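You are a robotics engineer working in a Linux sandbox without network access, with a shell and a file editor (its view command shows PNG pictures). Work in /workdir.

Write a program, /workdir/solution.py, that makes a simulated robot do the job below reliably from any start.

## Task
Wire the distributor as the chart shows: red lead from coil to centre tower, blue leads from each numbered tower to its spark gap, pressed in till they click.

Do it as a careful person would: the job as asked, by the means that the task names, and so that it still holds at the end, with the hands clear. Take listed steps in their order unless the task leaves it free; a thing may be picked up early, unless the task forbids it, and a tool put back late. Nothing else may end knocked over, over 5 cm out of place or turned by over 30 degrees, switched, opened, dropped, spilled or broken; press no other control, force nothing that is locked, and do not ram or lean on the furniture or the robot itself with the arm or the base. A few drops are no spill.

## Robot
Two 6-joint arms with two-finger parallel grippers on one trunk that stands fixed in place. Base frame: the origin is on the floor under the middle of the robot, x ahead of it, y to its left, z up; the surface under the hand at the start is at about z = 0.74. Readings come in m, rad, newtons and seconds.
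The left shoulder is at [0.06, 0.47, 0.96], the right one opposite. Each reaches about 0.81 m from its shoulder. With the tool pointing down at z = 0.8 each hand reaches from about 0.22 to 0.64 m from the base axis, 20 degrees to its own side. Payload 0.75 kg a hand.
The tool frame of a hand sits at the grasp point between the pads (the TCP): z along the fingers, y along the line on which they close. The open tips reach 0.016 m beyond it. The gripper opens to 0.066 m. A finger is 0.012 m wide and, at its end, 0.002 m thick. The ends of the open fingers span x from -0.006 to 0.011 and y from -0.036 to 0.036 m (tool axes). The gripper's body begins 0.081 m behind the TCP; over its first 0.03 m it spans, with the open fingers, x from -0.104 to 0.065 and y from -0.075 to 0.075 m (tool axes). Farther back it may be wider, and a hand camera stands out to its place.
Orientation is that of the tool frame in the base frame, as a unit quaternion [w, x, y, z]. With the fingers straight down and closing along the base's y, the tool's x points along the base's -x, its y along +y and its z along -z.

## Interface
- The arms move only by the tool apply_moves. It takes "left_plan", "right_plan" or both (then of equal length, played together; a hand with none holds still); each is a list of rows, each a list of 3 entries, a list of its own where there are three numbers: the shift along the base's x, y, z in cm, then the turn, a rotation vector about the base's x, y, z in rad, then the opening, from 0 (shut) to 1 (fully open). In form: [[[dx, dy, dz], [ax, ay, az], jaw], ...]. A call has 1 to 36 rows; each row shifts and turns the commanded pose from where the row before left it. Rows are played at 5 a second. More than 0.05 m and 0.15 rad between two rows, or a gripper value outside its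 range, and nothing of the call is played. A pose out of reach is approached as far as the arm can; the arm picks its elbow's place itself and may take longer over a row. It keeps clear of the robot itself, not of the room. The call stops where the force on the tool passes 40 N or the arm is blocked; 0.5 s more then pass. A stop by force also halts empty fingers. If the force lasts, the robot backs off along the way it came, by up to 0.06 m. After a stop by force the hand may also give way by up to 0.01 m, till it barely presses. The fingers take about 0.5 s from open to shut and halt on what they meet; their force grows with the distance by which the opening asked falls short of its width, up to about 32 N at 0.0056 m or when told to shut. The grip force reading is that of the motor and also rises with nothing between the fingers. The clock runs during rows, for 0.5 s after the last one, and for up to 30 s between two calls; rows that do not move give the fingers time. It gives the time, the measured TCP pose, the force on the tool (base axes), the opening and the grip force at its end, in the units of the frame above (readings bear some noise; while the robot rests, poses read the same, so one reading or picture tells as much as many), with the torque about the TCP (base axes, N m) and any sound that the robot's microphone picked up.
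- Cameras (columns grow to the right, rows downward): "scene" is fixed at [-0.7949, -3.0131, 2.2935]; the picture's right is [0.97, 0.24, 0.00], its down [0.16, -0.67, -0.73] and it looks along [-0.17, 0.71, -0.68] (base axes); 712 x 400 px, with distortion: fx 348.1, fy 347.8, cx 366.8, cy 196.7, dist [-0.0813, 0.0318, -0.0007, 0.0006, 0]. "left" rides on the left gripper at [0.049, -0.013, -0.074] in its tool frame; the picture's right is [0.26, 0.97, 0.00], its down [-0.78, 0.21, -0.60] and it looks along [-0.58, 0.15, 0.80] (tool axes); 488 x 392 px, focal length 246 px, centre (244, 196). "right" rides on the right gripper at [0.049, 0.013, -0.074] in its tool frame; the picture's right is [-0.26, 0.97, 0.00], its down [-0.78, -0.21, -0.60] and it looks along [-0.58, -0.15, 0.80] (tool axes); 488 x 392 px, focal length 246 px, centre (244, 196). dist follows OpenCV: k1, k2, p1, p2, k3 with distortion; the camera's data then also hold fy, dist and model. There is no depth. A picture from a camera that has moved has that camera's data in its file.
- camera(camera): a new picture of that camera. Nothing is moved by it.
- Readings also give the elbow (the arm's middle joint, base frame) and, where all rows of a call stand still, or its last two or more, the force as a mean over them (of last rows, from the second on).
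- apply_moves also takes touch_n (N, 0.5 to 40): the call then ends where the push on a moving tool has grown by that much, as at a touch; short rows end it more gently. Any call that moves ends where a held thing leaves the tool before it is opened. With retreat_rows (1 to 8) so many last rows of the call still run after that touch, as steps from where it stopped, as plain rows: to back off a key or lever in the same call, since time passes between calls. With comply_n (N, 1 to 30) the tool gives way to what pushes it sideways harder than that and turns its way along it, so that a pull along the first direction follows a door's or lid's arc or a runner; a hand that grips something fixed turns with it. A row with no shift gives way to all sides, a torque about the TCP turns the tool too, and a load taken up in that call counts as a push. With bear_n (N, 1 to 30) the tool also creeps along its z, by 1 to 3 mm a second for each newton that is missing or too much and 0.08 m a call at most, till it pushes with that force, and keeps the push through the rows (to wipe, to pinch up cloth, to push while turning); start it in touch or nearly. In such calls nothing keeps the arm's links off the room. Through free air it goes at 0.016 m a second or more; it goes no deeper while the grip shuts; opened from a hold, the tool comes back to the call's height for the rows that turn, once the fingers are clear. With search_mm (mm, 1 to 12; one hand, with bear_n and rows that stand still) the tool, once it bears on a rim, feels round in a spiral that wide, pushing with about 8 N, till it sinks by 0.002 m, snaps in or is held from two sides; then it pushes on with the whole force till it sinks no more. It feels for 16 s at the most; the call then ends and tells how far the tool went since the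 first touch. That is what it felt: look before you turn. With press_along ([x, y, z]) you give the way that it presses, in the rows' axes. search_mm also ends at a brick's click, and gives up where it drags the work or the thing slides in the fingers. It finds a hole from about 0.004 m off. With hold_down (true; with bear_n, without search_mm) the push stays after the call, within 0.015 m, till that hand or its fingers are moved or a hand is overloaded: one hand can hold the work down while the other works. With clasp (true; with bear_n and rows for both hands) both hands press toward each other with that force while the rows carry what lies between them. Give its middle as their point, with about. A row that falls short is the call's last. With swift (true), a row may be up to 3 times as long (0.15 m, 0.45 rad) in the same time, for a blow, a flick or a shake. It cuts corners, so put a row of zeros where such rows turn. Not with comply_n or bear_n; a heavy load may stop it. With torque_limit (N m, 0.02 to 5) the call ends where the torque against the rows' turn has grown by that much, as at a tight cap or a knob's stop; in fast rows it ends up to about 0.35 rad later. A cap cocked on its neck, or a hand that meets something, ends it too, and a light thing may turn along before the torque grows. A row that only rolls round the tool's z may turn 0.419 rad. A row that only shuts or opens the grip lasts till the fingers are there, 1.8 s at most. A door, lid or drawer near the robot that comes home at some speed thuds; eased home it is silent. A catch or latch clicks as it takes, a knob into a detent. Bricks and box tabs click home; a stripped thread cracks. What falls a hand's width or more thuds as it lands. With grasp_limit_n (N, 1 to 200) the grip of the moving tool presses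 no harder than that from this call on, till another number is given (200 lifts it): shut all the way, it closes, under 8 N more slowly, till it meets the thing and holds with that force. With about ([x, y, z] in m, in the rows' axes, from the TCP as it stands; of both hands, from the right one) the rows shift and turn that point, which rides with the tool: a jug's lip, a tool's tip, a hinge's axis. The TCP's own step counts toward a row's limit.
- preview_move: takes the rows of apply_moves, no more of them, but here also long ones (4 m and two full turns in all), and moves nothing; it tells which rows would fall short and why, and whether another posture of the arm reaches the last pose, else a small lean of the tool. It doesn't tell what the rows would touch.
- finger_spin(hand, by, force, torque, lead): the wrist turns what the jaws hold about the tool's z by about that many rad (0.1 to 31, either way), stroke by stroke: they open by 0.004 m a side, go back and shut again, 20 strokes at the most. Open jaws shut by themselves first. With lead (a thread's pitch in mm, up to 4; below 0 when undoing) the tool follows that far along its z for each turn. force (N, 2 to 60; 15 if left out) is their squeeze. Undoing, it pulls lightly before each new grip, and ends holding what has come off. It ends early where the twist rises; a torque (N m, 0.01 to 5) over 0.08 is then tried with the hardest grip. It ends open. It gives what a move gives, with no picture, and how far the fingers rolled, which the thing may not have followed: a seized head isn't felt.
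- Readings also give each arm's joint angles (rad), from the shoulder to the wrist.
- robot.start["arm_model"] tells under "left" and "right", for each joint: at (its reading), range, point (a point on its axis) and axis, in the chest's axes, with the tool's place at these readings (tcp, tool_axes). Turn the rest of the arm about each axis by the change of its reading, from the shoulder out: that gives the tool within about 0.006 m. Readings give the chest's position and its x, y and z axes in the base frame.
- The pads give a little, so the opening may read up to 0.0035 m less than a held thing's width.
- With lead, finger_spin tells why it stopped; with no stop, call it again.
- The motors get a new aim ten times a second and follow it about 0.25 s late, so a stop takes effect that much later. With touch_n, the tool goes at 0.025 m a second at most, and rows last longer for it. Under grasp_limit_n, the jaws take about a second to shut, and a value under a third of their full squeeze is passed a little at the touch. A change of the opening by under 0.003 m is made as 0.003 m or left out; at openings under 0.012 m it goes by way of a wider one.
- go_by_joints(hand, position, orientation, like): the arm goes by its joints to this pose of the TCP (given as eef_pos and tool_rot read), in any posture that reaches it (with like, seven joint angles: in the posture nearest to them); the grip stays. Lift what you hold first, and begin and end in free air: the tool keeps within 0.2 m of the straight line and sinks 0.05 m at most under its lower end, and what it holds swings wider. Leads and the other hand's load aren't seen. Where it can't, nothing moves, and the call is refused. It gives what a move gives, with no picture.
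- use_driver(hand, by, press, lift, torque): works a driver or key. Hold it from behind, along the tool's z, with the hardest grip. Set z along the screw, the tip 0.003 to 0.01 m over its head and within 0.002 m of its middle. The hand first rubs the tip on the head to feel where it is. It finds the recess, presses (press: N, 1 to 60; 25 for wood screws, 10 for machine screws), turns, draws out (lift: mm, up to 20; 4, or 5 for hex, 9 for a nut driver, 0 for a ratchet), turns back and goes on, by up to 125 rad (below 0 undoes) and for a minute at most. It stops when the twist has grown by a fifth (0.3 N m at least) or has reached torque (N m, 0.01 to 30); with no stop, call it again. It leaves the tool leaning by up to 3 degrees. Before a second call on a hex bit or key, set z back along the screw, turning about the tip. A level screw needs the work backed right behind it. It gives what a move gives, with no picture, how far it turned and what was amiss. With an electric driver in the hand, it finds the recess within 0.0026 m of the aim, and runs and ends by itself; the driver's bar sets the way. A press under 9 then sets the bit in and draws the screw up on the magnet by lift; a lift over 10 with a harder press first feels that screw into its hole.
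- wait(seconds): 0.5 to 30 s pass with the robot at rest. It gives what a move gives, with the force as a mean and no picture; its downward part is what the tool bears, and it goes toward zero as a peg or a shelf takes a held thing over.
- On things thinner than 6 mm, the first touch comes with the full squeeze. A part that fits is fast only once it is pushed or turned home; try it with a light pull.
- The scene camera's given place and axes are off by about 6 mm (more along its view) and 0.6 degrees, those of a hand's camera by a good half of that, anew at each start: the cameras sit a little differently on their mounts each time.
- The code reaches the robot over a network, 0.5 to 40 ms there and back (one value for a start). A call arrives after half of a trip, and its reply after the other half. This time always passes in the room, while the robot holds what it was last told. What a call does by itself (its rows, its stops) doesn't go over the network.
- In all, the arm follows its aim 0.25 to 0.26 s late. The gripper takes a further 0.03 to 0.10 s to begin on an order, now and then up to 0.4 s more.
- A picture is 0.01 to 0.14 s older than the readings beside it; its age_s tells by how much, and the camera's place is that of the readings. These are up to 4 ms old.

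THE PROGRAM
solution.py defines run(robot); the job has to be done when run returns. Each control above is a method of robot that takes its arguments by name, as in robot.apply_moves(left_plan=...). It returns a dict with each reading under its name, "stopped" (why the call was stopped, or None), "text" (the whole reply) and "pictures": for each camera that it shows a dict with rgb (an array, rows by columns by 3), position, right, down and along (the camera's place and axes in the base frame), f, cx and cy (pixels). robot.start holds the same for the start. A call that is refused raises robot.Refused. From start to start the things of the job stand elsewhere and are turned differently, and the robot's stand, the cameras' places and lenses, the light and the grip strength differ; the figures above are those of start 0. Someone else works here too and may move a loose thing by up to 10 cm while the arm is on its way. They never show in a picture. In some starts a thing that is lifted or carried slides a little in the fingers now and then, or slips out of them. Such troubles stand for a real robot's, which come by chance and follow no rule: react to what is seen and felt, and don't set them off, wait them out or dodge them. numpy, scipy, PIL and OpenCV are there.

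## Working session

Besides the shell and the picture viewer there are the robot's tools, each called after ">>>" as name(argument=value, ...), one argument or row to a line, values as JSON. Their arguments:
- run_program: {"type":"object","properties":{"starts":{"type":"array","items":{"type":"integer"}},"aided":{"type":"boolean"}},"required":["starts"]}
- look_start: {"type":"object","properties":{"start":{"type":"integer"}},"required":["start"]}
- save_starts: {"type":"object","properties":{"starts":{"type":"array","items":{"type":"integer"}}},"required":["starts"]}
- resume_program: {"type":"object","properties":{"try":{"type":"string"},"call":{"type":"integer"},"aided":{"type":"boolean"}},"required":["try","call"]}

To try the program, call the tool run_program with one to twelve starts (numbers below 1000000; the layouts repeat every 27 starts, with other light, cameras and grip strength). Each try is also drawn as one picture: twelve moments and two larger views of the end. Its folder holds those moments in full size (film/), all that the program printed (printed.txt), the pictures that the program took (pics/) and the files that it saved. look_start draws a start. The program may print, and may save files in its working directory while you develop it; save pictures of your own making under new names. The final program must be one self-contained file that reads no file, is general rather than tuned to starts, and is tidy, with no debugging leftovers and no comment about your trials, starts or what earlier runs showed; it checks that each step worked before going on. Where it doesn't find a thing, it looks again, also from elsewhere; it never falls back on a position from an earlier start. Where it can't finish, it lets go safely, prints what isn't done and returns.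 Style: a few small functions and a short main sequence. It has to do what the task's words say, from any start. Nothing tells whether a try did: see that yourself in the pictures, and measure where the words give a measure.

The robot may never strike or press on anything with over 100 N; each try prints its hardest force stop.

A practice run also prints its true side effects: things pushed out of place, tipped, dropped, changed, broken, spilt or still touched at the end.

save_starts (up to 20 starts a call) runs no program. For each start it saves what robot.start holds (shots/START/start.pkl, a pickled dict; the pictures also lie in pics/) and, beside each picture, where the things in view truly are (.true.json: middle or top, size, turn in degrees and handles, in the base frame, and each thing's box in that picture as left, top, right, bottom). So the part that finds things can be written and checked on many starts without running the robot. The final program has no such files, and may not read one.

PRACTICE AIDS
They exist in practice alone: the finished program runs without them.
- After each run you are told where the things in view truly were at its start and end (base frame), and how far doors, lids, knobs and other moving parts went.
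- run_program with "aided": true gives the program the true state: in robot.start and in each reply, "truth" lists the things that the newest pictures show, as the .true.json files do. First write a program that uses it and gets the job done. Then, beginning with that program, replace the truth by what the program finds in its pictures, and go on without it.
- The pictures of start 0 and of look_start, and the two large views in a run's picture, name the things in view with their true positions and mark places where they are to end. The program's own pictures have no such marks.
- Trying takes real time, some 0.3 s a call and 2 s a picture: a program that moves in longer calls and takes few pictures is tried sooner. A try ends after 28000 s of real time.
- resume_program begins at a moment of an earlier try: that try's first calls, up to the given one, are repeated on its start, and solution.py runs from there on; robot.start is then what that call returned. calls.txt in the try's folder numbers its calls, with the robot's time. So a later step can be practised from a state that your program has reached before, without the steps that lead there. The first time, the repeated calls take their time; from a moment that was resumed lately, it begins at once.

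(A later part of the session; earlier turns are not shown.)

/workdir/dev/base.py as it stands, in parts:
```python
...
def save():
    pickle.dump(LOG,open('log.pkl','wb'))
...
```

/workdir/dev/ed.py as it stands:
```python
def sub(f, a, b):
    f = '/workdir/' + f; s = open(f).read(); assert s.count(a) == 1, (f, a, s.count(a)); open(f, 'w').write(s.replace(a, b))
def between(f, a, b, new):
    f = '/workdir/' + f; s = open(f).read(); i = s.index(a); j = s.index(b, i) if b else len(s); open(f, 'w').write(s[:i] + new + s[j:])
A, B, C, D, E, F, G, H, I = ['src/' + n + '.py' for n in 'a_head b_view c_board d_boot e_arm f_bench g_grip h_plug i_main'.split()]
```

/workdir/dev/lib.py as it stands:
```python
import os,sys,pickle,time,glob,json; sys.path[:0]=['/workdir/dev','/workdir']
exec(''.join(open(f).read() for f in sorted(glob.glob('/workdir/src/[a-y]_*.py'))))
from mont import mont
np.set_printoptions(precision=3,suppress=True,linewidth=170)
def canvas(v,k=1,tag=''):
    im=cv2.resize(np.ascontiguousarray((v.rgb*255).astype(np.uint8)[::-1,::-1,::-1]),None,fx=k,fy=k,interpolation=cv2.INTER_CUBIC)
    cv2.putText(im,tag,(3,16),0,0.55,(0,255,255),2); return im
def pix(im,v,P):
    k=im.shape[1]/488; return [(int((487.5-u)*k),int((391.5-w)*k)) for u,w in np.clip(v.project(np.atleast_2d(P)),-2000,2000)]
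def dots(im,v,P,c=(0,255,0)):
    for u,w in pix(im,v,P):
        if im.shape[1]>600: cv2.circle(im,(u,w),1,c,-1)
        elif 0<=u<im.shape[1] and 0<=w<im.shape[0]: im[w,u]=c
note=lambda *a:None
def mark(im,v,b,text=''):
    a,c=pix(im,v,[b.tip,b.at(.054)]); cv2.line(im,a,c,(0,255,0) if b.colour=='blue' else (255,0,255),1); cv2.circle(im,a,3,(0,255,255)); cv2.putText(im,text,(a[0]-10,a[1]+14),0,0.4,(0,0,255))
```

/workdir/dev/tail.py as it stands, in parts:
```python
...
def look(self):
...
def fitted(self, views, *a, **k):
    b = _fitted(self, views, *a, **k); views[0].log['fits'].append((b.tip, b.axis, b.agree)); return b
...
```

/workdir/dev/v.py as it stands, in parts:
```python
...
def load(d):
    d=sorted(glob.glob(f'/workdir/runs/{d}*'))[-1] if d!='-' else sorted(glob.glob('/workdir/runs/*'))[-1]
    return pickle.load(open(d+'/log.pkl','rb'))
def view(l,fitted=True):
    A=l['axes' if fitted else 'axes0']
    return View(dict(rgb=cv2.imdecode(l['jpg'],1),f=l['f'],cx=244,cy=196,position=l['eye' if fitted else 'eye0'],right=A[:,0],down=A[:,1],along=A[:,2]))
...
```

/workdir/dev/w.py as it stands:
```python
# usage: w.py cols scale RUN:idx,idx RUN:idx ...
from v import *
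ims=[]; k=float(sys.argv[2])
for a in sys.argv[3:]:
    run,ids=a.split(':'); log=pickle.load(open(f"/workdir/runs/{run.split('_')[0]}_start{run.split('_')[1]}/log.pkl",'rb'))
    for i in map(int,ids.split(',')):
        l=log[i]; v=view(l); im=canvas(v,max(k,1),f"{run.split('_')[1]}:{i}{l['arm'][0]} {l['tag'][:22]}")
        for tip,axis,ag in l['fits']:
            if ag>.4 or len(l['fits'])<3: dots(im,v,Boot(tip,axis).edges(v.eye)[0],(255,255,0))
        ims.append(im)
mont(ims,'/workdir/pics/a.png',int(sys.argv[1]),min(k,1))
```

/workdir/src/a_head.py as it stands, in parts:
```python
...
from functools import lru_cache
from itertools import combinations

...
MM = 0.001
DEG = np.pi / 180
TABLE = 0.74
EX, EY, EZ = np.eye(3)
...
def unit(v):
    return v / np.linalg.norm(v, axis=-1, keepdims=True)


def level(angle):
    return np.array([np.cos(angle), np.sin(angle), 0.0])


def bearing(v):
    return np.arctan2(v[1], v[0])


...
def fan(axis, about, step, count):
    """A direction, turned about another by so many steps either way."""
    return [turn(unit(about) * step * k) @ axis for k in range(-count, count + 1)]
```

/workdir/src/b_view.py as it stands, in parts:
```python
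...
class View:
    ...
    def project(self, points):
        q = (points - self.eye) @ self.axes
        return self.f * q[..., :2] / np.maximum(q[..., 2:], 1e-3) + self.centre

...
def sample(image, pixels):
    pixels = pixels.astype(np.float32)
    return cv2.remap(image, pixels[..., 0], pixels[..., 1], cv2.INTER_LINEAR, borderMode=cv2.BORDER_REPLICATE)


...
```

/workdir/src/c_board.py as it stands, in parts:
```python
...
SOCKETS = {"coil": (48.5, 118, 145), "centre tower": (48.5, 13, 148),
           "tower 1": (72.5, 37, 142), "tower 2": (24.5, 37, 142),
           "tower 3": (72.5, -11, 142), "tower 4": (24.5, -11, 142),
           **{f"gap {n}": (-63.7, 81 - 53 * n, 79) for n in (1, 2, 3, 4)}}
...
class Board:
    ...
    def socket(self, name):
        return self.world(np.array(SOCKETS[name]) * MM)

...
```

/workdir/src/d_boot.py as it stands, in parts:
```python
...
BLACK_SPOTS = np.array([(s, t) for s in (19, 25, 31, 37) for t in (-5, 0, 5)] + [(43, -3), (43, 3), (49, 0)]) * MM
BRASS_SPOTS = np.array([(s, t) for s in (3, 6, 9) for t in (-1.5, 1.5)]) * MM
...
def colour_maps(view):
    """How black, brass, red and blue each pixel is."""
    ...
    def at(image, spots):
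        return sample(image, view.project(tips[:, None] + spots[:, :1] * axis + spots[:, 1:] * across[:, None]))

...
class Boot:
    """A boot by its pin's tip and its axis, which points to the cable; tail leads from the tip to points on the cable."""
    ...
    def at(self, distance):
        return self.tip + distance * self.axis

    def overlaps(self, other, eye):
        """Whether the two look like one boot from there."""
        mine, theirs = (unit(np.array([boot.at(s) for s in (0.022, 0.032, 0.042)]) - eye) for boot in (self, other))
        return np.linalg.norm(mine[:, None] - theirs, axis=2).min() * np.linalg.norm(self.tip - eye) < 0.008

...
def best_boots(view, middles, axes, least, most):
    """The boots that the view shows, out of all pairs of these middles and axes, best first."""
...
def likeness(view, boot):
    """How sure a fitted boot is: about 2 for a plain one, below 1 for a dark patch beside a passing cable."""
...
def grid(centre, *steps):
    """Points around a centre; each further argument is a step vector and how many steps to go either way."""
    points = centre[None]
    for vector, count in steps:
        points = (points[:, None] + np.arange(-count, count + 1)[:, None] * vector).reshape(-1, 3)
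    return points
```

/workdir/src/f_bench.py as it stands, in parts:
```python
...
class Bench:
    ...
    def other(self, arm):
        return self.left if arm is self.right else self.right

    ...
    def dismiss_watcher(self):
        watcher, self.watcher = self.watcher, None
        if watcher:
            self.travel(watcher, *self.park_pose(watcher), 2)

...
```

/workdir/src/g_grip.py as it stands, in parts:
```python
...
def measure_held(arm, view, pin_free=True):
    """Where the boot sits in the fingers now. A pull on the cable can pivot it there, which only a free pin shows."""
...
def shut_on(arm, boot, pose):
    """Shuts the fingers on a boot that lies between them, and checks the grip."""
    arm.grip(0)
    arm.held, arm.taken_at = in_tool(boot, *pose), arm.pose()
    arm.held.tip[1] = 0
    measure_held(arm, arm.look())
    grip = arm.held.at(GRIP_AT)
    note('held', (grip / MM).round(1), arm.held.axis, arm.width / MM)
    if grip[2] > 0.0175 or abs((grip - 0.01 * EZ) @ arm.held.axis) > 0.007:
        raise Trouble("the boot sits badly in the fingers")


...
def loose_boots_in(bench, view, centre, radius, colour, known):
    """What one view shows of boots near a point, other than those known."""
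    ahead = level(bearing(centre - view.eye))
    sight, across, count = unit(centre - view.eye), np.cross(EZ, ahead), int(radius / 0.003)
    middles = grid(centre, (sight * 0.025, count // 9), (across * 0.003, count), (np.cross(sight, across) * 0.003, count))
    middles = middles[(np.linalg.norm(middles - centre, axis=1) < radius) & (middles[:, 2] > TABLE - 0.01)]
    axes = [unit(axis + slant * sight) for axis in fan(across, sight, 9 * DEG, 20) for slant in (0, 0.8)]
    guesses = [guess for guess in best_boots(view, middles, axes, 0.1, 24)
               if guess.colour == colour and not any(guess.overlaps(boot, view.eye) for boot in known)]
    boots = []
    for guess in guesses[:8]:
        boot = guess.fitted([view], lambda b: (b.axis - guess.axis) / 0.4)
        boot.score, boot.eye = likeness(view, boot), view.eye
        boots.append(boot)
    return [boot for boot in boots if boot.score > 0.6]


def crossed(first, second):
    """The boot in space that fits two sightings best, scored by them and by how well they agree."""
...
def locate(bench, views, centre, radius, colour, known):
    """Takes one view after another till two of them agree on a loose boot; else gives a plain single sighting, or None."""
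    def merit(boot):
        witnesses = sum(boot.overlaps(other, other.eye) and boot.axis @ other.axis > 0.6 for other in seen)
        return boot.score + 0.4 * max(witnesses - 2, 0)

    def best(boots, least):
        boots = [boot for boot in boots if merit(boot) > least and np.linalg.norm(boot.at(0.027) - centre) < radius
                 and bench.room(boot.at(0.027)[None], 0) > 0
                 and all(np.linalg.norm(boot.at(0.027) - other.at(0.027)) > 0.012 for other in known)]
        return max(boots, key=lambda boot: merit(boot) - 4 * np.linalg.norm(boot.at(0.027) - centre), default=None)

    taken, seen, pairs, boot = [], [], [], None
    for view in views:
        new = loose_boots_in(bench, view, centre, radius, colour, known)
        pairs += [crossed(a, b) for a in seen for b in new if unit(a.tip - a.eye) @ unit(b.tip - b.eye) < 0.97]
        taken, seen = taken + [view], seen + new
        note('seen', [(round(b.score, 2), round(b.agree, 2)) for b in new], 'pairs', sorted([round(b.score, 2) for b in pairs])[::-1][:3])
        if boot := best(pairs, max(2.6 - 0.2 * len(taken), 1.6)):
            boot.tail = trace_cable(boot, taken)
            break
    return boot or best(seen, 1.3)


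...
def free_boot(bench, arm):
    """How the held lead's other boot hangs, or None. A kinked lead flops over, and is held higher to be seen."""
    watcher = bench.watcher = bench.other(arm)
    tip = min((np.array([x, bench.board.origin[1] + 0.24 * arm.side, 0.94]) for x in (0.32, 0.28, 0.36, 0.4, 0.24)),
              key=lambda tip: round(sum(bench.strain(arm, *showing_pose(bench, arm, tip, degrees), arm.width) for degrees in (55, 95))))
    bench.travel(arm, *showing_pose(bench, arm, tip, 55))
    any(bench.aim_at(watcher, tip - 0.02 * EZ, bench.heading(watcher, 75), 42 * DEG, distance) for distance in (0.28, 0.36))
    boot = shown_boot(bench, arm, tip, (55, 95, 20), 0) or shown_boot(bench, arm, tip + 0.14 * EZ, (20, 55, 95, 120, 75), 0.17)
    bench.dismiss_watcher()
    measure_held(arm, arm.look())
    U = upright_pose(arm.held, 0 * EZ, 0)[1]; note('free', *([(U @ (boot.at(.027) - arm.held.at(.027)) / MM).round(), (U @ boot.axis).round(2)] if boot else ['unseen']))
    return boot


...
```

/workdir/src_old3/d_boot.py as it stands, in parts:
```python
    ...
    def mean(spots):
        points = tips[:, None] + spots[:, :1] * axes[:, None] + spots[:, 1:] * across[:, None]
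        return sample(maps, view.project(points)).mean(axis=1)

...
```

View /workdir/pics/a.png

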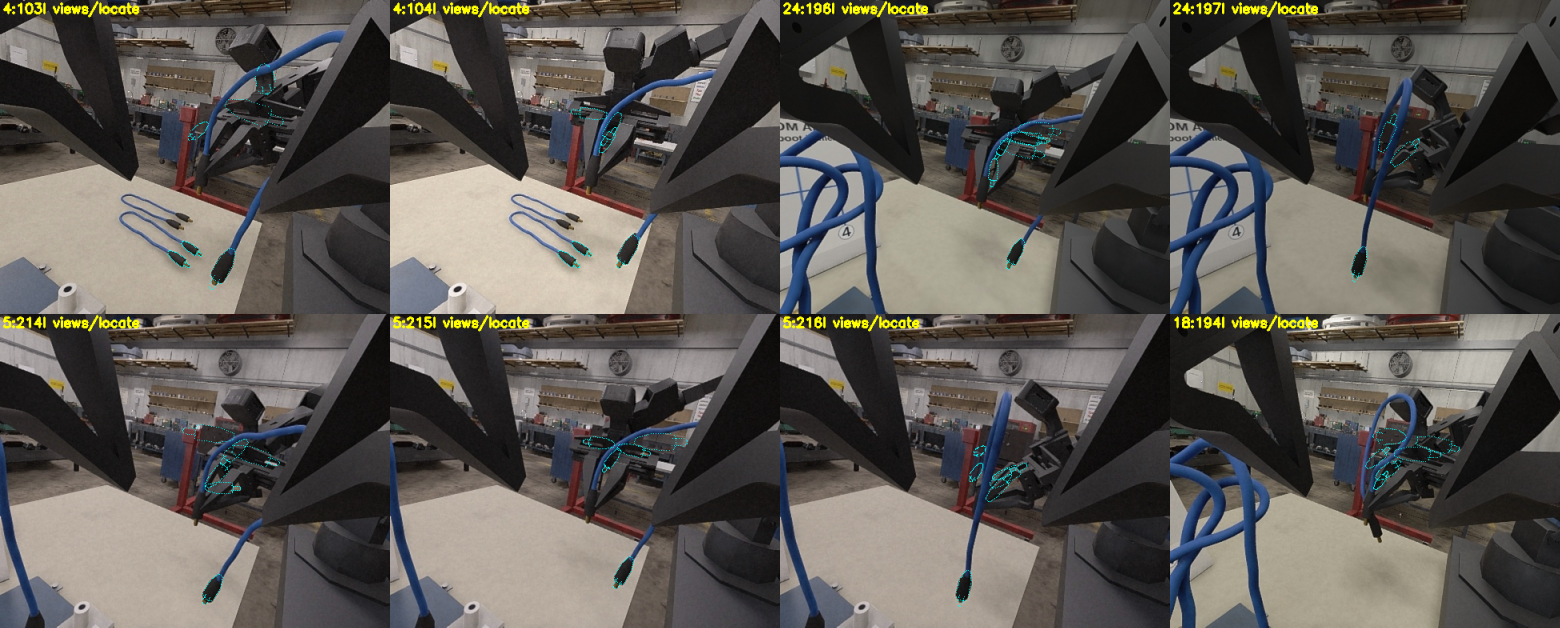

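```bash
cd /workdir/dev && cat v.py; cat > t_slant.py <<'EOF'
from v import *
import random, multiprocessing as mp
cv2.setNumThreads(1)
def lb(view, centre, radius, colour, known, mode):
    ahead = level(bearing(centre - view.eye))
    sight, across, count = unit(centre - view.eye), np.cross(EZ, ahead), int(radius / 0.003)
    middles = grid(centre, (sight * 0.025, count // 9), (across * 0.003, count), (np.cross(sight, across) * 0.003, count))
    middles = middles[(np.linalg.norm(middles - centre, axis=1) < radius) & (middles[:, 2] > TABLE - 0.01)]
    F = fan(across, sight, 9 * DEG, 20)
    axes = [unit(a + s * sight) for a in F for s in [(0, .8), (0, -.8), (0, -.8 * np.sign(a[2] + 1e-9))][mode]]
    guesses = [g for g in best_boots(view, middles, axes, 0.1, 24) if g.colour == colour and not any(g.overlaps(b, view.eye) for b in known)]
    boots = []
    for guess in guesses[:8]:
        boot = guess.fitted([view], lambda b: (b.axis - guess.axis) / 0.4); boot.score = likeness(view, boot); boots.append(boot)
    return boots
def one(f):
    log=pickle.load(open(f,'rb')); out=[]; random.seed(1)
    ids=[i for i,l in enumerate(log) if l['tag'] in('views/locate','close_look/views') and i>45]
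    for i in random.sample(ids,min(9,len(ids))):
        l=log[i]; v=view(l); shown=l['tag'][0]=='v'; b=Board(*l['board'])
        if shown: v.eye,v.axes=l['eye0'],l['axes0']
        else: v.board=b
        T=[t for t in l['truth'] if t['name']=='lead boot']; C=np.array([t['centre'] for t in T]).reshape(-1,3); S=np.array([b.socket(n)+.013*EZ for n in SOCKETS])
        free=[c for c in C if c[2]>.756 and np.linalg.norm(S-c,axis=1).min()>.008]
        if not free: continue
        B=min(free,key=lambda c:c[2])
        if shown and B[2]>.95: continue
        centre,r=(np.r_[.32,b.origin[1]+(.24 if l['arm']=='right' else -.24),.94],.16) if shown else (B+[.02,.01,0],.11)
        if np.linalg.norm(B-centre)>r: continue
        row=[]
        for mode in range(3):
            bs=lb(v,centre,r,'blue',[],mode); near=lambda x,c:np.linalg.norm(unit(x.at(.027)-v.eye)-unit(c-v.eye))*np.linalg.norm(c-v.eye)<.014
            row+=[max([x.score for x in bs if near(x,B)],default=0),max([x.score for x in bs if not any(near(x,c) for c in C)],default=0)]
        out.append([shown,*row])
    return out
if __name__=='__main__':
    R=np.array(sum(mp.Pool(2).map(one,sorted(glob.glob('../runs/034_start*/log.pkl'))),[]))
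    for s in (1,0):
        r=R[R[:,0]==s]; print('shown' if s else 'find',len(r))
        for m in range(3): print(m,'true',np.percentile(r[:,1+2*m],[5,10,25,50,75]).round(2),'false',np.percentile(r[:,2+2*m],[50,75,90,98]).round(2))
EOF
time OMP_NUM_THREADS=1 python t_slant.py
```

```text
# usage: v.py RUN idx[,idx|a-b...] cols scale
from lib import *
def load(d):
    d=sorted(glob.glob(f'/workdir/runs/{d}*'))[-1] if d!='-' else sorted(glob.glob('/workdir/runs/*'))[-1]
    return pickle.load(open(d+'/log.pkl','rb'))
def view(l,fitted=True):
    A=l['axes' if fitted else 'axes0']
    return View(dict(rgb=cv2.imdecode(l['jpg'],1),f=l['f'],cx=244,cy=196,position=l['eye' if fitted else 'eye0'],right=A[:,0],down=A[:,1],along=A[:,2]))
if __name__=='__main__':
    log=load(sys.argv[1]); ids=[]
    for a in sys.argv[2].split(','): ids+=list(range(int(a.split('-')[0]),min(int(a.split('-')[-1])+1,len(log))))
    k=float(sys.argv[4]) if len(sys.argv)>4 else 1; ims=[]
    for i in ids:
        l=log[i]; v=view(l); im=canvas(v,max(k,1),f"{i}{l['arm'][0]} {l['tag']}")
        if l['board'] and not np.allclose(l['eye'],l['eye0']): dots(im,v,Board(*l['board']).edges(v)[0])
        for tip,axis,ag in l['fits']:
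            if ag>.4 or len(l['fits'])<3:
                dots(im,v,Boot(tip,axis).edges(v.eye)[0],(255,255,0)); u,w=pix(im,v,tip)[0]; cv2.putText(im,f'{ag*100:.0f}',(u+6,w+10),0,.45,(0,0,255),1)
        ims.append(im)
    mont(ims,'/workdir/pics/a.png',int(sys.argv[3]),min(k,1))
shown 37
0 true [0.36 0.69 1.34 1.74 1.99] false [0.32 0.52 0.69 0.82]
1 true [0.83 1.11 1.41 1.74 2.02] false [0.31 0.57 0.73 0.85]
2 true [0.83 1.11 1.41 1.74 2.02] false [0.27 0.48 0.69 0.82]
find 53
0 true [0.   0.   0.4  1.37 1.74] false [0.3  0.57 0.67 0.84]
1 true [-0.04  0.    0.72  1.38  1.76] false [0.3  0.55 0.73 0.95]
2 true [0.   0.   0.72 1.38 1.76] false [0.26 0.49 0.71 0.91]
real	3m49.506s
user	7m2.070s
sys	0m1.521s
```

```bash
cd /workdir/dev && cat > e7.py <<'EOF'
from ed import *
sub(G, 'for slant in (0, 0.8)]', 'for slant in (0, -0.8)]')
sub(G, 'boot.score, boot.eye = likeness(view, boot), view.eye', 'boot.score, boot.eye, boot.pixel = likeness(view, boot), view.eye, view.project(boot.at(0.03))')
sub(G, '''        pairs += [crossed(a, b) for a in seen for b in new if unit(a.tip - a.eye) @ unit(b.tip - b.eye) < 0.97]
''', '''        for a, b in product(seen, new):
            if np.linalg.norm(a.pixel - b.pixel) < 2.5:    # what keeps its place in the picture is background
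                a.score = b.score = -9
        pairs += [crossed(a, b) for a, b in product(seen, new) if unit(a.tip - a.eye) @ unit(b.tip - b.eye) < 0.97]
''')
sub(A, 'import combinations', 'import combinations, product')
sub(G, '''    watcher = bench.watcher = bench.other(arm)
    tip = min(''', '''    measure_held(arm, arm.look())
    watcher = bench.watcher = bench.other(arm)
    tip = min(''')
sub(G, '''    bench.dismiss_watcher()
    measure_held(arm, arm.look())
''', '''    bench.dismiss_watcher()
''')
EOF
python e7.py; cd ..; cat dev/n.sh; dev/n.sh 034 6 121 150 | grep -vE "one|slack" | cut -c1-90 | head -24; dev/n.sh 034 10 229 347 | grep -vE "one|slack" | cut -c1-70 | head -42 | paste - -
```

```text
#!/bin/bash
# n.sh RUN START p0 p1 : notes between two pictures
awk -v a=$3 -v b=$4 '{p=substr($2,2)+0} p>=a && p<=b' /workdir/runs/$1_start$2/notes.txt | sed 's/  */ /g; s/\[ /[/g; s/ \]/]/g; s/\. / /g; s/\.\]/]/g; s/\b0\.\([0-9]\)/.\1/g' | cut -c1-${W:-140}
c366 p121 seen ((1.88 .88)) pairs (3.58)
c366 p121 take l [-87 -96 64] [.92 .09 .38] cost 9.76 h 32 -.91 22 28 ((98.00 17.00 24.00)
c368 p122 refound [-85 -96 61] [.93 .09 .36] .95
c370 p123 refound [-85 -96 62] [.93 .09 .35] .95
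c373 p124 refound [-86 -96 63] [.93 .09 .36] .94
c376 p125 held [.4 .1 12.9] [-.927 .006 -.375] 15.20
c376 p125 way 12 -38.31
c381 p126 entry tower 2 cost .93 h -65 w -65
c384 p126 force [-3.2 3.5 1.5]
c384 p126 watch .90 .00 26
c387 p128 off [.1 -2 7.7] [-.8 .9] 98 .44
c389 p130 off [0 -1.9 7.7] [-.7 .6] 98 .44
c392 p132 off [.8 -.4 4.2] [-.1 -.1] 94 .44
c393 p132 lowered
c395 p134 off [1.1 -.1 -.8] [.6 -.3] 76 .42
c398 p136 off [2.2 -4.1 -2.6] [-2.3 4.3] 79 .44
c401 p138 off [2.3 -4.6 -3.4] [-4.9 8] 80 .44
c403 p140 off [-.4 0 -4.1] [-1.6 2.7] 81 .45
c407 p142 off [-.3 -.1 -3.8] [-2.4 3] 79 .41
c410 p144 off [-5 10.2 11.2] [2 -6.6] 104 .43
c413 p146 off [.3 13.3 16.7] [-1 1.8] 91 .47
c416 p148 off [2.8 -3 8.6] [-5.5 9.3] 96 .47
c419 p150 off [4.1 12.6 10.1] [5.2 -9.1] 95 .44
c646 p229 seen ((2.21 .97)) pairs (4.35)	c646 p229 take l [-126 -55 27] [-.27 -.03 .96] cost 15.62 h -78 .03 22
c646 p229 way 9 -2.75	c650 p230 refound [-125 -56 28] [-.27 -.03 .96] .88
c652 p231 refound [-126 -55 28] [-.26 -.03 .97] .85	c654 p232 refound [-127 -54 28] [-.27 -.03 .96] .89
c657 p233 held [2 -.6 7.6] [-.927 -.001 -.376] 16.00	c657 p233 way 12 -10.64
c663 p234 entry tower 2 cost .70 h -55 w -55	c666 p234 force [-2.2 2.3 2.8]
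c666 p234 watch .92 .00 38	c669 p236 off [.9 -.7 8.4] [-.6 .5] 82 .52
c671 p238 off [.9 -.8 8.4] [-.6 .6] 87 .53	c674 p240 off [1.2 -.6 7.1] [-.6 .7] 77 .51
c677 p242 off [3.9 3.1 5.8] [-.9 .8] 79 .46	c680 p244 off [-1.2 8.8 7] [6.6 -7.4] 70 .46
c683 p246 off [4.7 5.5 2.1] [-9 7.7] 94 .46	c686 p248 off [2 20.7 4.1] [4.2 -7.7] 94 .42
c689 p250 off [4.6 29.3 12.7] [.5 -2.8] 68 .50	c692 p252 off [12.4 2.5 7.4] [-14.8 12.6] 72 .44
c695 p254 off [22.1 36.7 24.1] [2.8 -9.3] 53 .55	c696 p254 lowered
c698 p256 off [11.5 43.3 -3.3] [13.5 -16.2] 111 .52	c700 p258 off [11.4 43.3 -3.3] [13.6 -16.2] 113 .55
c704 p260 off [17.5 39.2 -.2] [8.1 -12.2] 102 .46	c707 p262 off [17.2 39.2 6.1] [5.3 -10.7] 96 .53
c710 p264 off [30.5 51.1 20.1] [-6.8 -.2] 36 .56	c713 p266 off [26.8 52.2 17.1] [2.6 -3.9] 65 .56
c716 p268 off [27.5 51 21.8] [-3.2 1.9] 26 .52	c719 p270 off [23.4 38.8 12.2] [.1 -.1] 60 .58
c722 p272 off [6.6 15.1 5.4] [1.8 -1.6] 83 .50	c725 p274 off [4.5 5.2 6] [.5 -.5] 71 .48
c726 p274 lowered	c728 p276 off [3.6 4.6 0] [4.9 -4.1] 84 .47
c730 p278 off [3.4 4.7 .1] [5.3 -4.3] 86 .50	c734 p280 off [4 7.1 2.8] [6.9 -4.2] 84 .50
c737 p282 off [9.7 12.4 7.2] [-4.2 .7] 64 .51	c740 p284 off [6.4 14.5 5.9] [2.4 -2.2] 77 .53
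c743 p286 off [2.4 18.4 10.5] [2.1 -1.5] 65 .50	c746 p288 off [6.1 1.6 6.8] [-4.2 4.7] 60 .47
c749 p290 off [3.7 6.2 2.7] [1.2 -1.9] 81 .47	c752 p292 off [2.3 3.2 4.6] [2.5 -2.6] 72 .49
```

```bash
cd /workdir; dev/n.sh 034 10 235 250 | grep -E "one" | cut -c1-70 | paste - -; cd dev; python w.py 4 0.8 034_10:235,236,243,244 034_6:127,128,135,136
```

```text
c669 p236 one [.8 -.6 8.4] [-.4 .5] 227	c671 p238 one [.8 -.7 8.4] [-.5 .6] 227
c674 p240 one [1.2 -.6 7.1] [-.7 .8] 225	c677 p242 one [3.8 3.2 5.8] [-.9 .9] 218
c680 p244 one [4.3 2.7 5.9] [-.9 1.1] 224	c683 p246 one [-2.5 12.5 1.4] [.8 -1.7] 218
c686 p248 one [6.1 16.8 3.6] [-1.4 -2] 218	c689 p250 one [6.4 27.7 12.5] [-1.4 -.6] 239
```

View /workdir/pics/a.png

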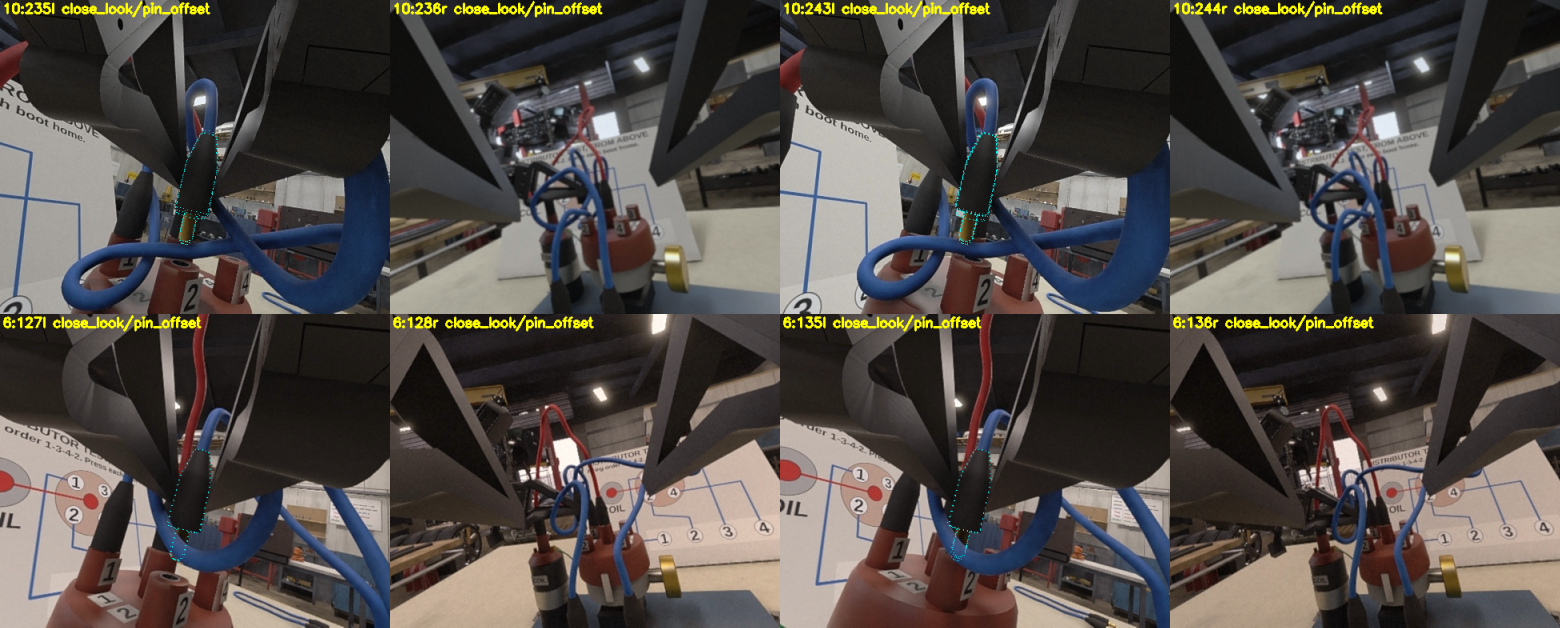

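```bash
cd /workdir/dev && cat > t_side.py <<'EOF'
from v import *
import re, multiprocessing as mp
cv2.setNumThreads(1)
def mk(b,name,n):
    a=np.array(n[3:5])*DEG; return Boot(b.socket(name)+np.array(n[:3])*MM,np.r_[a,np.sqrt(1-a@a)])
def one(d):
    log=pickle.load(open(d+'/log.pkl','rb')); out=[]; o=None
    for l in open(d+'/notes.txt'):
        if ' entry ' in l: name=re.search(r'entry (.*) cost',l)[1]
        if ' one ' in l: o=[float(x) for x in re.findall(r'-?\d+\.?\d*',l.split('one')[1])]
        if ' off ' in l and o:
            n=[float(x) for x in re.findall(r'-?\d+\.?\d*',l.split('off')[1])]; p=int(l.split()[1][1:]); L=log[p]; b=Board(*L['board']); A,B=mk(b,name,o),mk(b,name,n); o=None
            T=[t for t in L['truth']+log[p-1]['truth'] if t['name']=='lead boot' and np.linalg.norm(t['centre']-B.at(.027))<.02]
            if not T: continue
            tilt=T[0].get('tilt',0); v=view(L); v.board=b; maps=colour_maps(v); f=[]
            for X in (A,B):
                ac=unit(np.cross(X.axis,X.tip-v.eye)); at=lambda s:sample(maps,v.project(X.tip+s@[X.axis,ac])[None])[0]
                ag=X.fitted([v],lambda g:np.r_[g.tip-X.tip,(g.axis-X.axis)*.03]*1e5,(2,)).agree
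                f+=[ag,at(BLACK_SPOTS[:6])[:,0].mean(),at(BRASS_SPOTS)[:,1].max(),at(np.vstack([BLACK_SPOTS[:6],BRASS_SPOTS]))[:,3].mean()]
            out.append([int(d.split('start')[1]),p,tilt,np.arccos(A.axis[2])/DEG,np.arccos(B.axis[2])/DEG,np.linalg.norm(A.tip-B.tip)/MM,n[2],*f])
    return out
if __name__=='__main__':
    R=np.array(sum(mp.Pool(2).map(one,sorted(glob.glob('../runs/03[14]_start*'))),[])); np.save('side.npy',R)
    big=R[:,5]>2; bad=big&(abs(R[:,4]-R[:,2])>abs(R[:,3]-R[:,2])+2); good=big&(abs(R[:,4]-R[:,2])<1.5)
    for n,m in (('small',~big),('good',good),('bad',bad)):
        print(n,m.sum(),dict(zip(*[x.tolist() for x in np.unique(R[m,0].astype(int),return_counts=True)])) if n!='small' else '')
        for k,c in (('agreeA',7),('agree',11),('black',12),('brass',13),('blue',14)): print('  ',k,np.percentile(R[m,c],[2,10,25,50,75,90,98]).round(2))
EOF
time OMP_NUM_THREADS=1 python t_side.py
```

```text
small 1483 
   agreeA [0.21 0.31 0.39 0.51 0.62 0.71 0.8 ]
   agree [0.3  0.4  0.5  0.6  0.7  0.77 0.84]
   black [0.15 0.33 1.   1.   1.   1.   1.  ]
   brass [0.   0.   0.23 0.99 1.   1.   1.  ]
   blue [0.   0.   0.   0.   0.   0.48 0.86]
good 84 {0: 4, 1: 7, 2: 1, 3: 1, 4: 2, 5: 1, 6: 12, 10: 10, 11: 5, 12: 3, 15: 10, 17: 3, 18: 2, 19: 2, 22: 13, 23: 6, 24: 2}
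   agreeA [0.09 0.14 0.22 0.28 0.36 0.43 0.52]
   agree [0.27 0.32 0.4  0.5  0.58 0.68 0.82]
   black [0.13 0.24 0.44 1.   1.   1.   1.  ]
   brass [0.   0.   0.   0.06 0.89 1.   1.  ]
   blue [0.   0.   0.   0.01 0.5  0.73 0.85]
bad 44 {0: 3, 1: 7, 3: 1, 5: 1, 6: 8, 10: 7, 11: 3, 12: 1, 15: 6, 17: 2, 22: 1, 23: 3, 24: 1}
   agreeA [0.14 0.22 0.27 0.31 0.35 0.41 0.59]
   agree [0.25 0.28 0.36 0.43 0.53 0.58 0.61]
   black [0.08 0.18 0.29 0.82 0.99 1.   1.  ]
   brass [0.   0.   0.   0.   0.   0.46 0.61]
   blue [0.   0.   0.   0.16 0.43 0.87 0.92]
real	0m29.187s
user	0m51.089s
sys	0m0.673s
```

```bash
cd /workdir && wc -l src/*.py && cat mk.sh && cat src/h_plug.py
```

```text
   63 src/a_head.py
   86 src/b_view.py
  119 src/c_board.py
  183 src/d_boot.py
  227 src/e_arm.py
  240 src/f_bench.py
  391 src/g_grip.py
  217 src/h_plug.py
  303 src/i_main.py
 1829 total
#!/bin/bash
# mk.sh [RUN call count]
cd /workdir && cat src/[a-y]_*.py > solution.py
if [ -n "$1" ]; then python -c "
import pickle,base64,sys
print('RESUME = %r\nCOUNT = ${3:-5}' % base64.b64encode(pickle.dumps(pickle.load(open('runs/$1/states.pkl','rb'))[$2])))" >> solution.py; fi
cat dev/tail.py >> solution.py && python -m py_compile solution.py && python dev/lint.py && date


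# ---------------------------------------------------------------- plugging a boot in

Entry = namedtuple("Entry", "cost socket heading way rise", defaults=[0])    # rise keeps a low-hanging free boot off the table


def way_back(point, entry, distance):
    """A point on the way out from a socket: first off the boot, then along the entry's way."""
    return point - 0.02 * level(entry.heading) - distance * level(entry.way) + (0.007 + 0.2 * distance) * EZ


def entries(bench, arm, held, name, headings=None):
    """For each heading of the hand at a socket, how awkward it is and the best way to come and go."""
    widest = 65 if name == "tower 1" else 115      # from farther round, lead 1 would be wound about the red one
    feet = [bench.board.socket(other) for other in bench.plugged if other.startswith("gap") or other in bench.lead.sockets]
    for heading in bench.heading(arm, np.arange(-10, widest + 1, 5)) if headings is None else headings:
        point, axes = upright_pose(held, bench.board.socket(name) - PIN * EZ, heading)
        cost = max(bench.strain(arm, point + z * EZ, axes, 0.022) for z in (0, 0.03)) + 3 * bench.failures(name, heading, 0.2)
        cost += 4 * ramp(arm.stretch(point, axes), 0.57, 0.6)
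        cost += 5 * (name == "tower 2" and arm is bench.right)    # its fingers wedge against the centre boot
        cost += 6 * max([((point - foot) @ level(heading) > 0.06) * ramp(abs((point - foot) @ axes[:, 1]), 0.077, 0.057)
                         for foot in feet], default=0)    # the gripper's rail must not get caught behind a lead
        ways = [Entry(cost, name, heading, heading + veer) for veer in (0, 0.5, -0.5, 1, -1)]
        yield ways[0] if cost > 20 else min(entry._replace(cost=cost + 0.3 * abs(entry.way - heading) + sum(
            min(bench.strain(arm, way_back(point, entry, distance), axes, 0.024), 12) / 4 for distance in (0.02, 0.045, 0.07, 0.1)))
            for entry in ways)


def onward_costs(bench, arms, name):
    """For each arm and slant of the grip, how awkward a socket is to reach and from which heading."""
    costs = {}
    for arm in arms:
        for tilt in TILTS:
            entry = min(entries(bench, arm, usual_grip(tilt), name))
            costs[arm, tilt] = entry.cost + 0.7 * ((TILT - tilt) / (8 * DEG)) ** 2 + (arm is not bench.busy), entry.heading
    return costs


def watch_socket(bench, arm, name):
    """Sets the other hand's camera to look at a socket across this hand's line of sight, where there is room for that."""
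    watcher, top, choices = bench.other(arm), bench.board.socket(name), []
    (centres, radii), watcher.opening = arm.balls(*arm.pose(), arm.width), FULL_OPENING
    for heading in bench.heading(watcher, np.arange(-10, 121, 6)):
        for pitch, distance in ((56, 0.22), (46, 0.22), (36, 0.22), (56, 0.28), (46, 0.28), (36, 0.28)):
            pose = watcher.watch_pose(top, heading, pitch * DEG, distance)
            sight = top + 0.004 * EZ - np.outer(np.arange(0.02, 0.2, 0.006), tool_axes(heading, (pitch + 17) * DEG)[:, 2])
            clear = min(bench.clearances(sight).min(), (cdist(sight, centres) - radii).min())
            apart = (cdist(watcher.balls(*pose, FULL_OPENING)[0], centres) - radii).min()
            choices.append((8 * (level(heading) @ level(bearing(arm.pose()[1][:, 2]))) ** 2 + 6 * ramp(clear, 0.008, 0)
                            + 10 * ramp(apart, 0.08, 0.04) + 15 * (distance - 0.22), pose))
    cost, pose = bench.easiest(watcher, choices, 0.02)
    note('watch', cost, bench.strain(watcher, *pose, FULL_OPENING, 0.02), round(bearing(pose[1][:, 2]) / DEG))
    if cost + bench.strain(watcher, *pose, FULL_OPENING, 0.02) < 8:
        bench.watcher = watcher
        with suppress(Trouble):
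            bench.travel(watcher, *pose, 2)


def seen_across(boot, view, side):
    """Corrects a held boot's range, and its slant toward its own hand's camera, by a view from the side."""
    sight, grip = level(bearing(boot.tip - view.eye)), boot.at(GRIP_AT)
    guesses = [Boot(boot.tip + a * sight, grip - boot.tip + (b - a) * sight, boot.colour)
               for a in np.arange(-12, 13, 3) * MM for b in (-1.5 * MM, 1.5 * MM)]
    return max((guess.fitted([view, side], lambda fit: (fit.at(GRIP_AT) - grip) / 0.003, (3, 2, 2)) for guess in guesses),
               key=lambda fit: fit.agree)


def pin_offset(bench, arm, name, pin_free=False):
    """From the socket's mouth to the pin's tip, and the turn that would set the boot upright."""
    view = bench.close_look(arm)
    boot = measure_held(arm, view, pin_free and not bench.watcher)
    if bench.watcher and (side := bench.close_look(bench.watcher)).agree > 60:
        note('  one', ((boot.tip - bench.board.socket(name)) / MM).round(1), (boot.axis[:2] / DEG).round(1), int(side.agree))
        boot = seen_across(boot, view, side)
        arm.held = in_tool(boot, *arm.seen_pose(view))
    if view.agree < 10:
        raise Trouble(f"the {name} can't be made out")
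    offset = boot.tip - bench.board.socket(name)
    if offset[2] < -6 * MM and sample(colour_maps(view), view.project(boot.at(0.002))[None, None])[0, 0, 1] > 0.8:
        offset[:2] = 0.012 * unit(view.eye - boot.tip)[:2]    # brass that shows below the mouth is before the post
    note('  off', (offset / MM).round(1), (boot.axis[:2] / DEG).round(1), int(view.agree), boot.agree)
    return offset, np.cross(boot.axis, EZ)


def hover(bench, arm, name):
    """Brings the pin just above the socket's mouth, with the boot upright; gives its height."""
    for attempt in range(9):
        offset, spin = pin_offset(bench, arm, name, True)
        swing = arm.jacobian(arm.held.tip)[:, 1]
        miss, upright = offset - 0.004 * swing / swing[2], np.linalg.norm(spin) < (1.5 + 0.5 * attempt) * DEG
        if attempt == 8 or upright and np.hypot(*miss[:2]) < (1 + 0.1 * attempt) * MM and abs(miss[2]) < 2.5 * MM:
            return offset[2]
        if offset[2] < 1 * MM:
            if attempt == 0:
                arm.relax()
            arm.shift((0.006 - offset[2]) * EZ, arm.held.tip)
        elif upright:
            arm.shift(-miss * (1 if attempt < 3 else 0.7), arm.held.tip)
        else:
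            arm.lean(spin, arm.held.tip)


def enter(bench, arm, name):
    """Sets the pin lightly on the socket and nudges it, by sight, till it has dropped into the hole."""
    for _ in range(4):
        arm.lower(hover(bench, arm, name) + 0.007, arm.held.tip)
        note('lowered')
        for _ in range(4):
            offset, spin = pin_offset(bench, arm, name)
            aside = np.hypot(*offset[:2])
            if offset[2] < -1.4 * MM and aside < min(-offset[2] - 0.3 * MM, 3.5 * MM):
                return offset, spin
            if aside > 5 * MM or offset[2] < -5 * MM:
                break
            arm.shift(np.r_[-1.3 * offset[:2], -0.0015 - max(offset[2], 0)], arm.held.tip)
    raise Trouble(f"the pin did not find the {name}")


def press(arm, most):
    """Pushes straight down, ever harder and giving way to the sides, till just after the boot has snapped in."""
    start, snaps, forces = arm.q, arm.snaps, []
    with suppress(Trouble):
        for _ in range(16):
            last = arm.snaps > snaps
            step = arm.jacobian(arm.held.tip).T @ np.r_[0.5 * arm.force[:2], np.clip(arm.force[2] - most, -4, 0)] / STIFFNESS
            step[3:] += 0.3 * (start - arm.q)[3:]
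            arm.command([step / 2] * 2)
            forces.append(f'{arm.force[2]:.0f}/{np.hypot(*arm.force[:2]):.0f}/{(arm.pose(start)[0] - arm.pose()[0])[2] / MM:.0f}' + '*' * (arm.snaps > snaps))
            if last or arm.pose(start)[0][2] - arm.pose()[0][2] > 0.018:
                break
    arm.relax()
    note('  press', *forces)


def grip_higher(arm):
    """Moves the fingers back up a boot that stands in its socket, if they have slid down it."""
    short = 0.006 - (TIPS - arm.held.at(PIN)) @ arm.held.axis
    if short > 0.002:
        note('higher', short / MM)
        arm.grip(0.021)
        before = arm.pose()[0]
        arm.shift(short * EZ)
        arm.held = Boot(arm.held.tip - (arm.pose()[0] - before)[2] * arm.held.axis, arm.held.axis, arm.held.colour)
        arm.grip(0)


def push_home(bench, arm, name):
    """Enters and presses till the boot has been heard to snap in and is seen to sit deep, or is seen to sit on its post."""
    watch_socket(bench, arm, name)
    snaps, (offset, spin) = arm.snaps, pin_offset(bench, arm, name, True)
    for most in (30, 34, 36, 37):
        if offset[2] > -6 * MM or np.hypot(*offset[:2]) > 9 * MM:
            offset, spin = enter(bench, arm, name)
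        else:
            grip_higher(arm)
        if np.linalg.norm(spin) > 1.2 * DEG:
            arm.lean(spin, arm.held.tip)
        press(arm, most)
        offset, spin = pin_offset(bench, arm, name)
        if offset[2] < (-10 if arm.snaps > snaps else -13) * MM and np.hypot(*offset[:2]) < 9 * MM and (arm.snaps > snaps or most > 30):
            return
    raise Trouble(f"the boot did not snap into the {name}")


def withdraw(bench, arm, entry, distance):
    """Draws the hand back along an entry's way; where a lead has hooked it, it gives way and slips out sideways."""
    (point, axes), gone, side, sidesteps = arm.pose(), 0, 0, 0
    while sidesteps < 5:
        pose, hooked = bench.nearly(arm, way_back(point, entry, gone), axes), True
        if gone > 0.04 and bench.strain(arm, *pose, arm.opening) > 20:
            return
        with suppress(Trouble):
            arm.go(*pose, 1, 1)
            hooked = np.linalg.norm(arm.force) > 11 and gone > 0
        if hooked:
            note('hooked', gone, arm.force, arm.torque)
            side, sidesteps = side or np.sign(arm.torque[2]), sidesteps + 1
            point, gone = point + 0.025 * side * level(entry.heading + 90 * DEG), max(gone - 0.03, 0.001)
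        elif gone < distance:
            gone += 0.022
        else:
            return
    raise Trouble("a lead has hooked the hand")


def bring(bench, arm, entry):
    """Carries the held boot to just above a socket; gives the entry as it was made."""
    name, top, height = entry.socket, bench.board.socket(entry.socket), 0.024 + entry.rise
    point, axes = upright_pose(arm.held, top + height * EZ, entry.heading)
    bench.travel(arm, *bench.nearly(arm, way_back(point, entry, 0.11), axes))
    arm.feel_slack()
    measure_held(arm, bench.close_look(arm))
    entry = min(entries(bench, arm, arm.held, name, entry.heading + np.arange(-3, 4) * 3 * DEG),
                key=lambda other: other.cost + 3 * abs(other.heading - entry.heading))
    note('entry', name, 'cost', entry.cost, 'h', round(entry.heading / DEG), 'w', round(entry.way / DEG))
    if entry.cost > 30:
        raise Trouble(f"the hand can't get at the {name} with the boot as it is held")
    point, axes = upright_pose(arm.held, top + height * EZ, entry.heading)
    for distance in (0.055, 0):
        arm.go(*bench.nearly(arm, way_back(point, entry, distance), axes), 1, 0.012)
    arm.go(*upright_pose(arm.held, top + 0.009 * EZ, entry.heading), 0.6, 0.005)
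    note('  force', arm.force)
    return entry


def plug(bench, arm, entry):
    """Plugs the held boot into a socket, lets go of it and draws back."""
    bench.choice = entry.socket, entry.heading
    if np.linalg.norm(arm.place(arm.held.at(0.008)) - bench.board.socket(entry.socket)) > 0.012:
        entry = bring(bench, arm, entry)
    bench.doubtful = arm, entry.socket
    push_home(bench, arm, entry.socket)
    bench.plugged, bench.doubtful = bench.plugged + (entry.socket,), None
    arm.release(0.024)
    bench.dismiss_watcher()
    withdraw(bench, arm, entry, 0.15 if bench.anchor() is None else 0.05)
```

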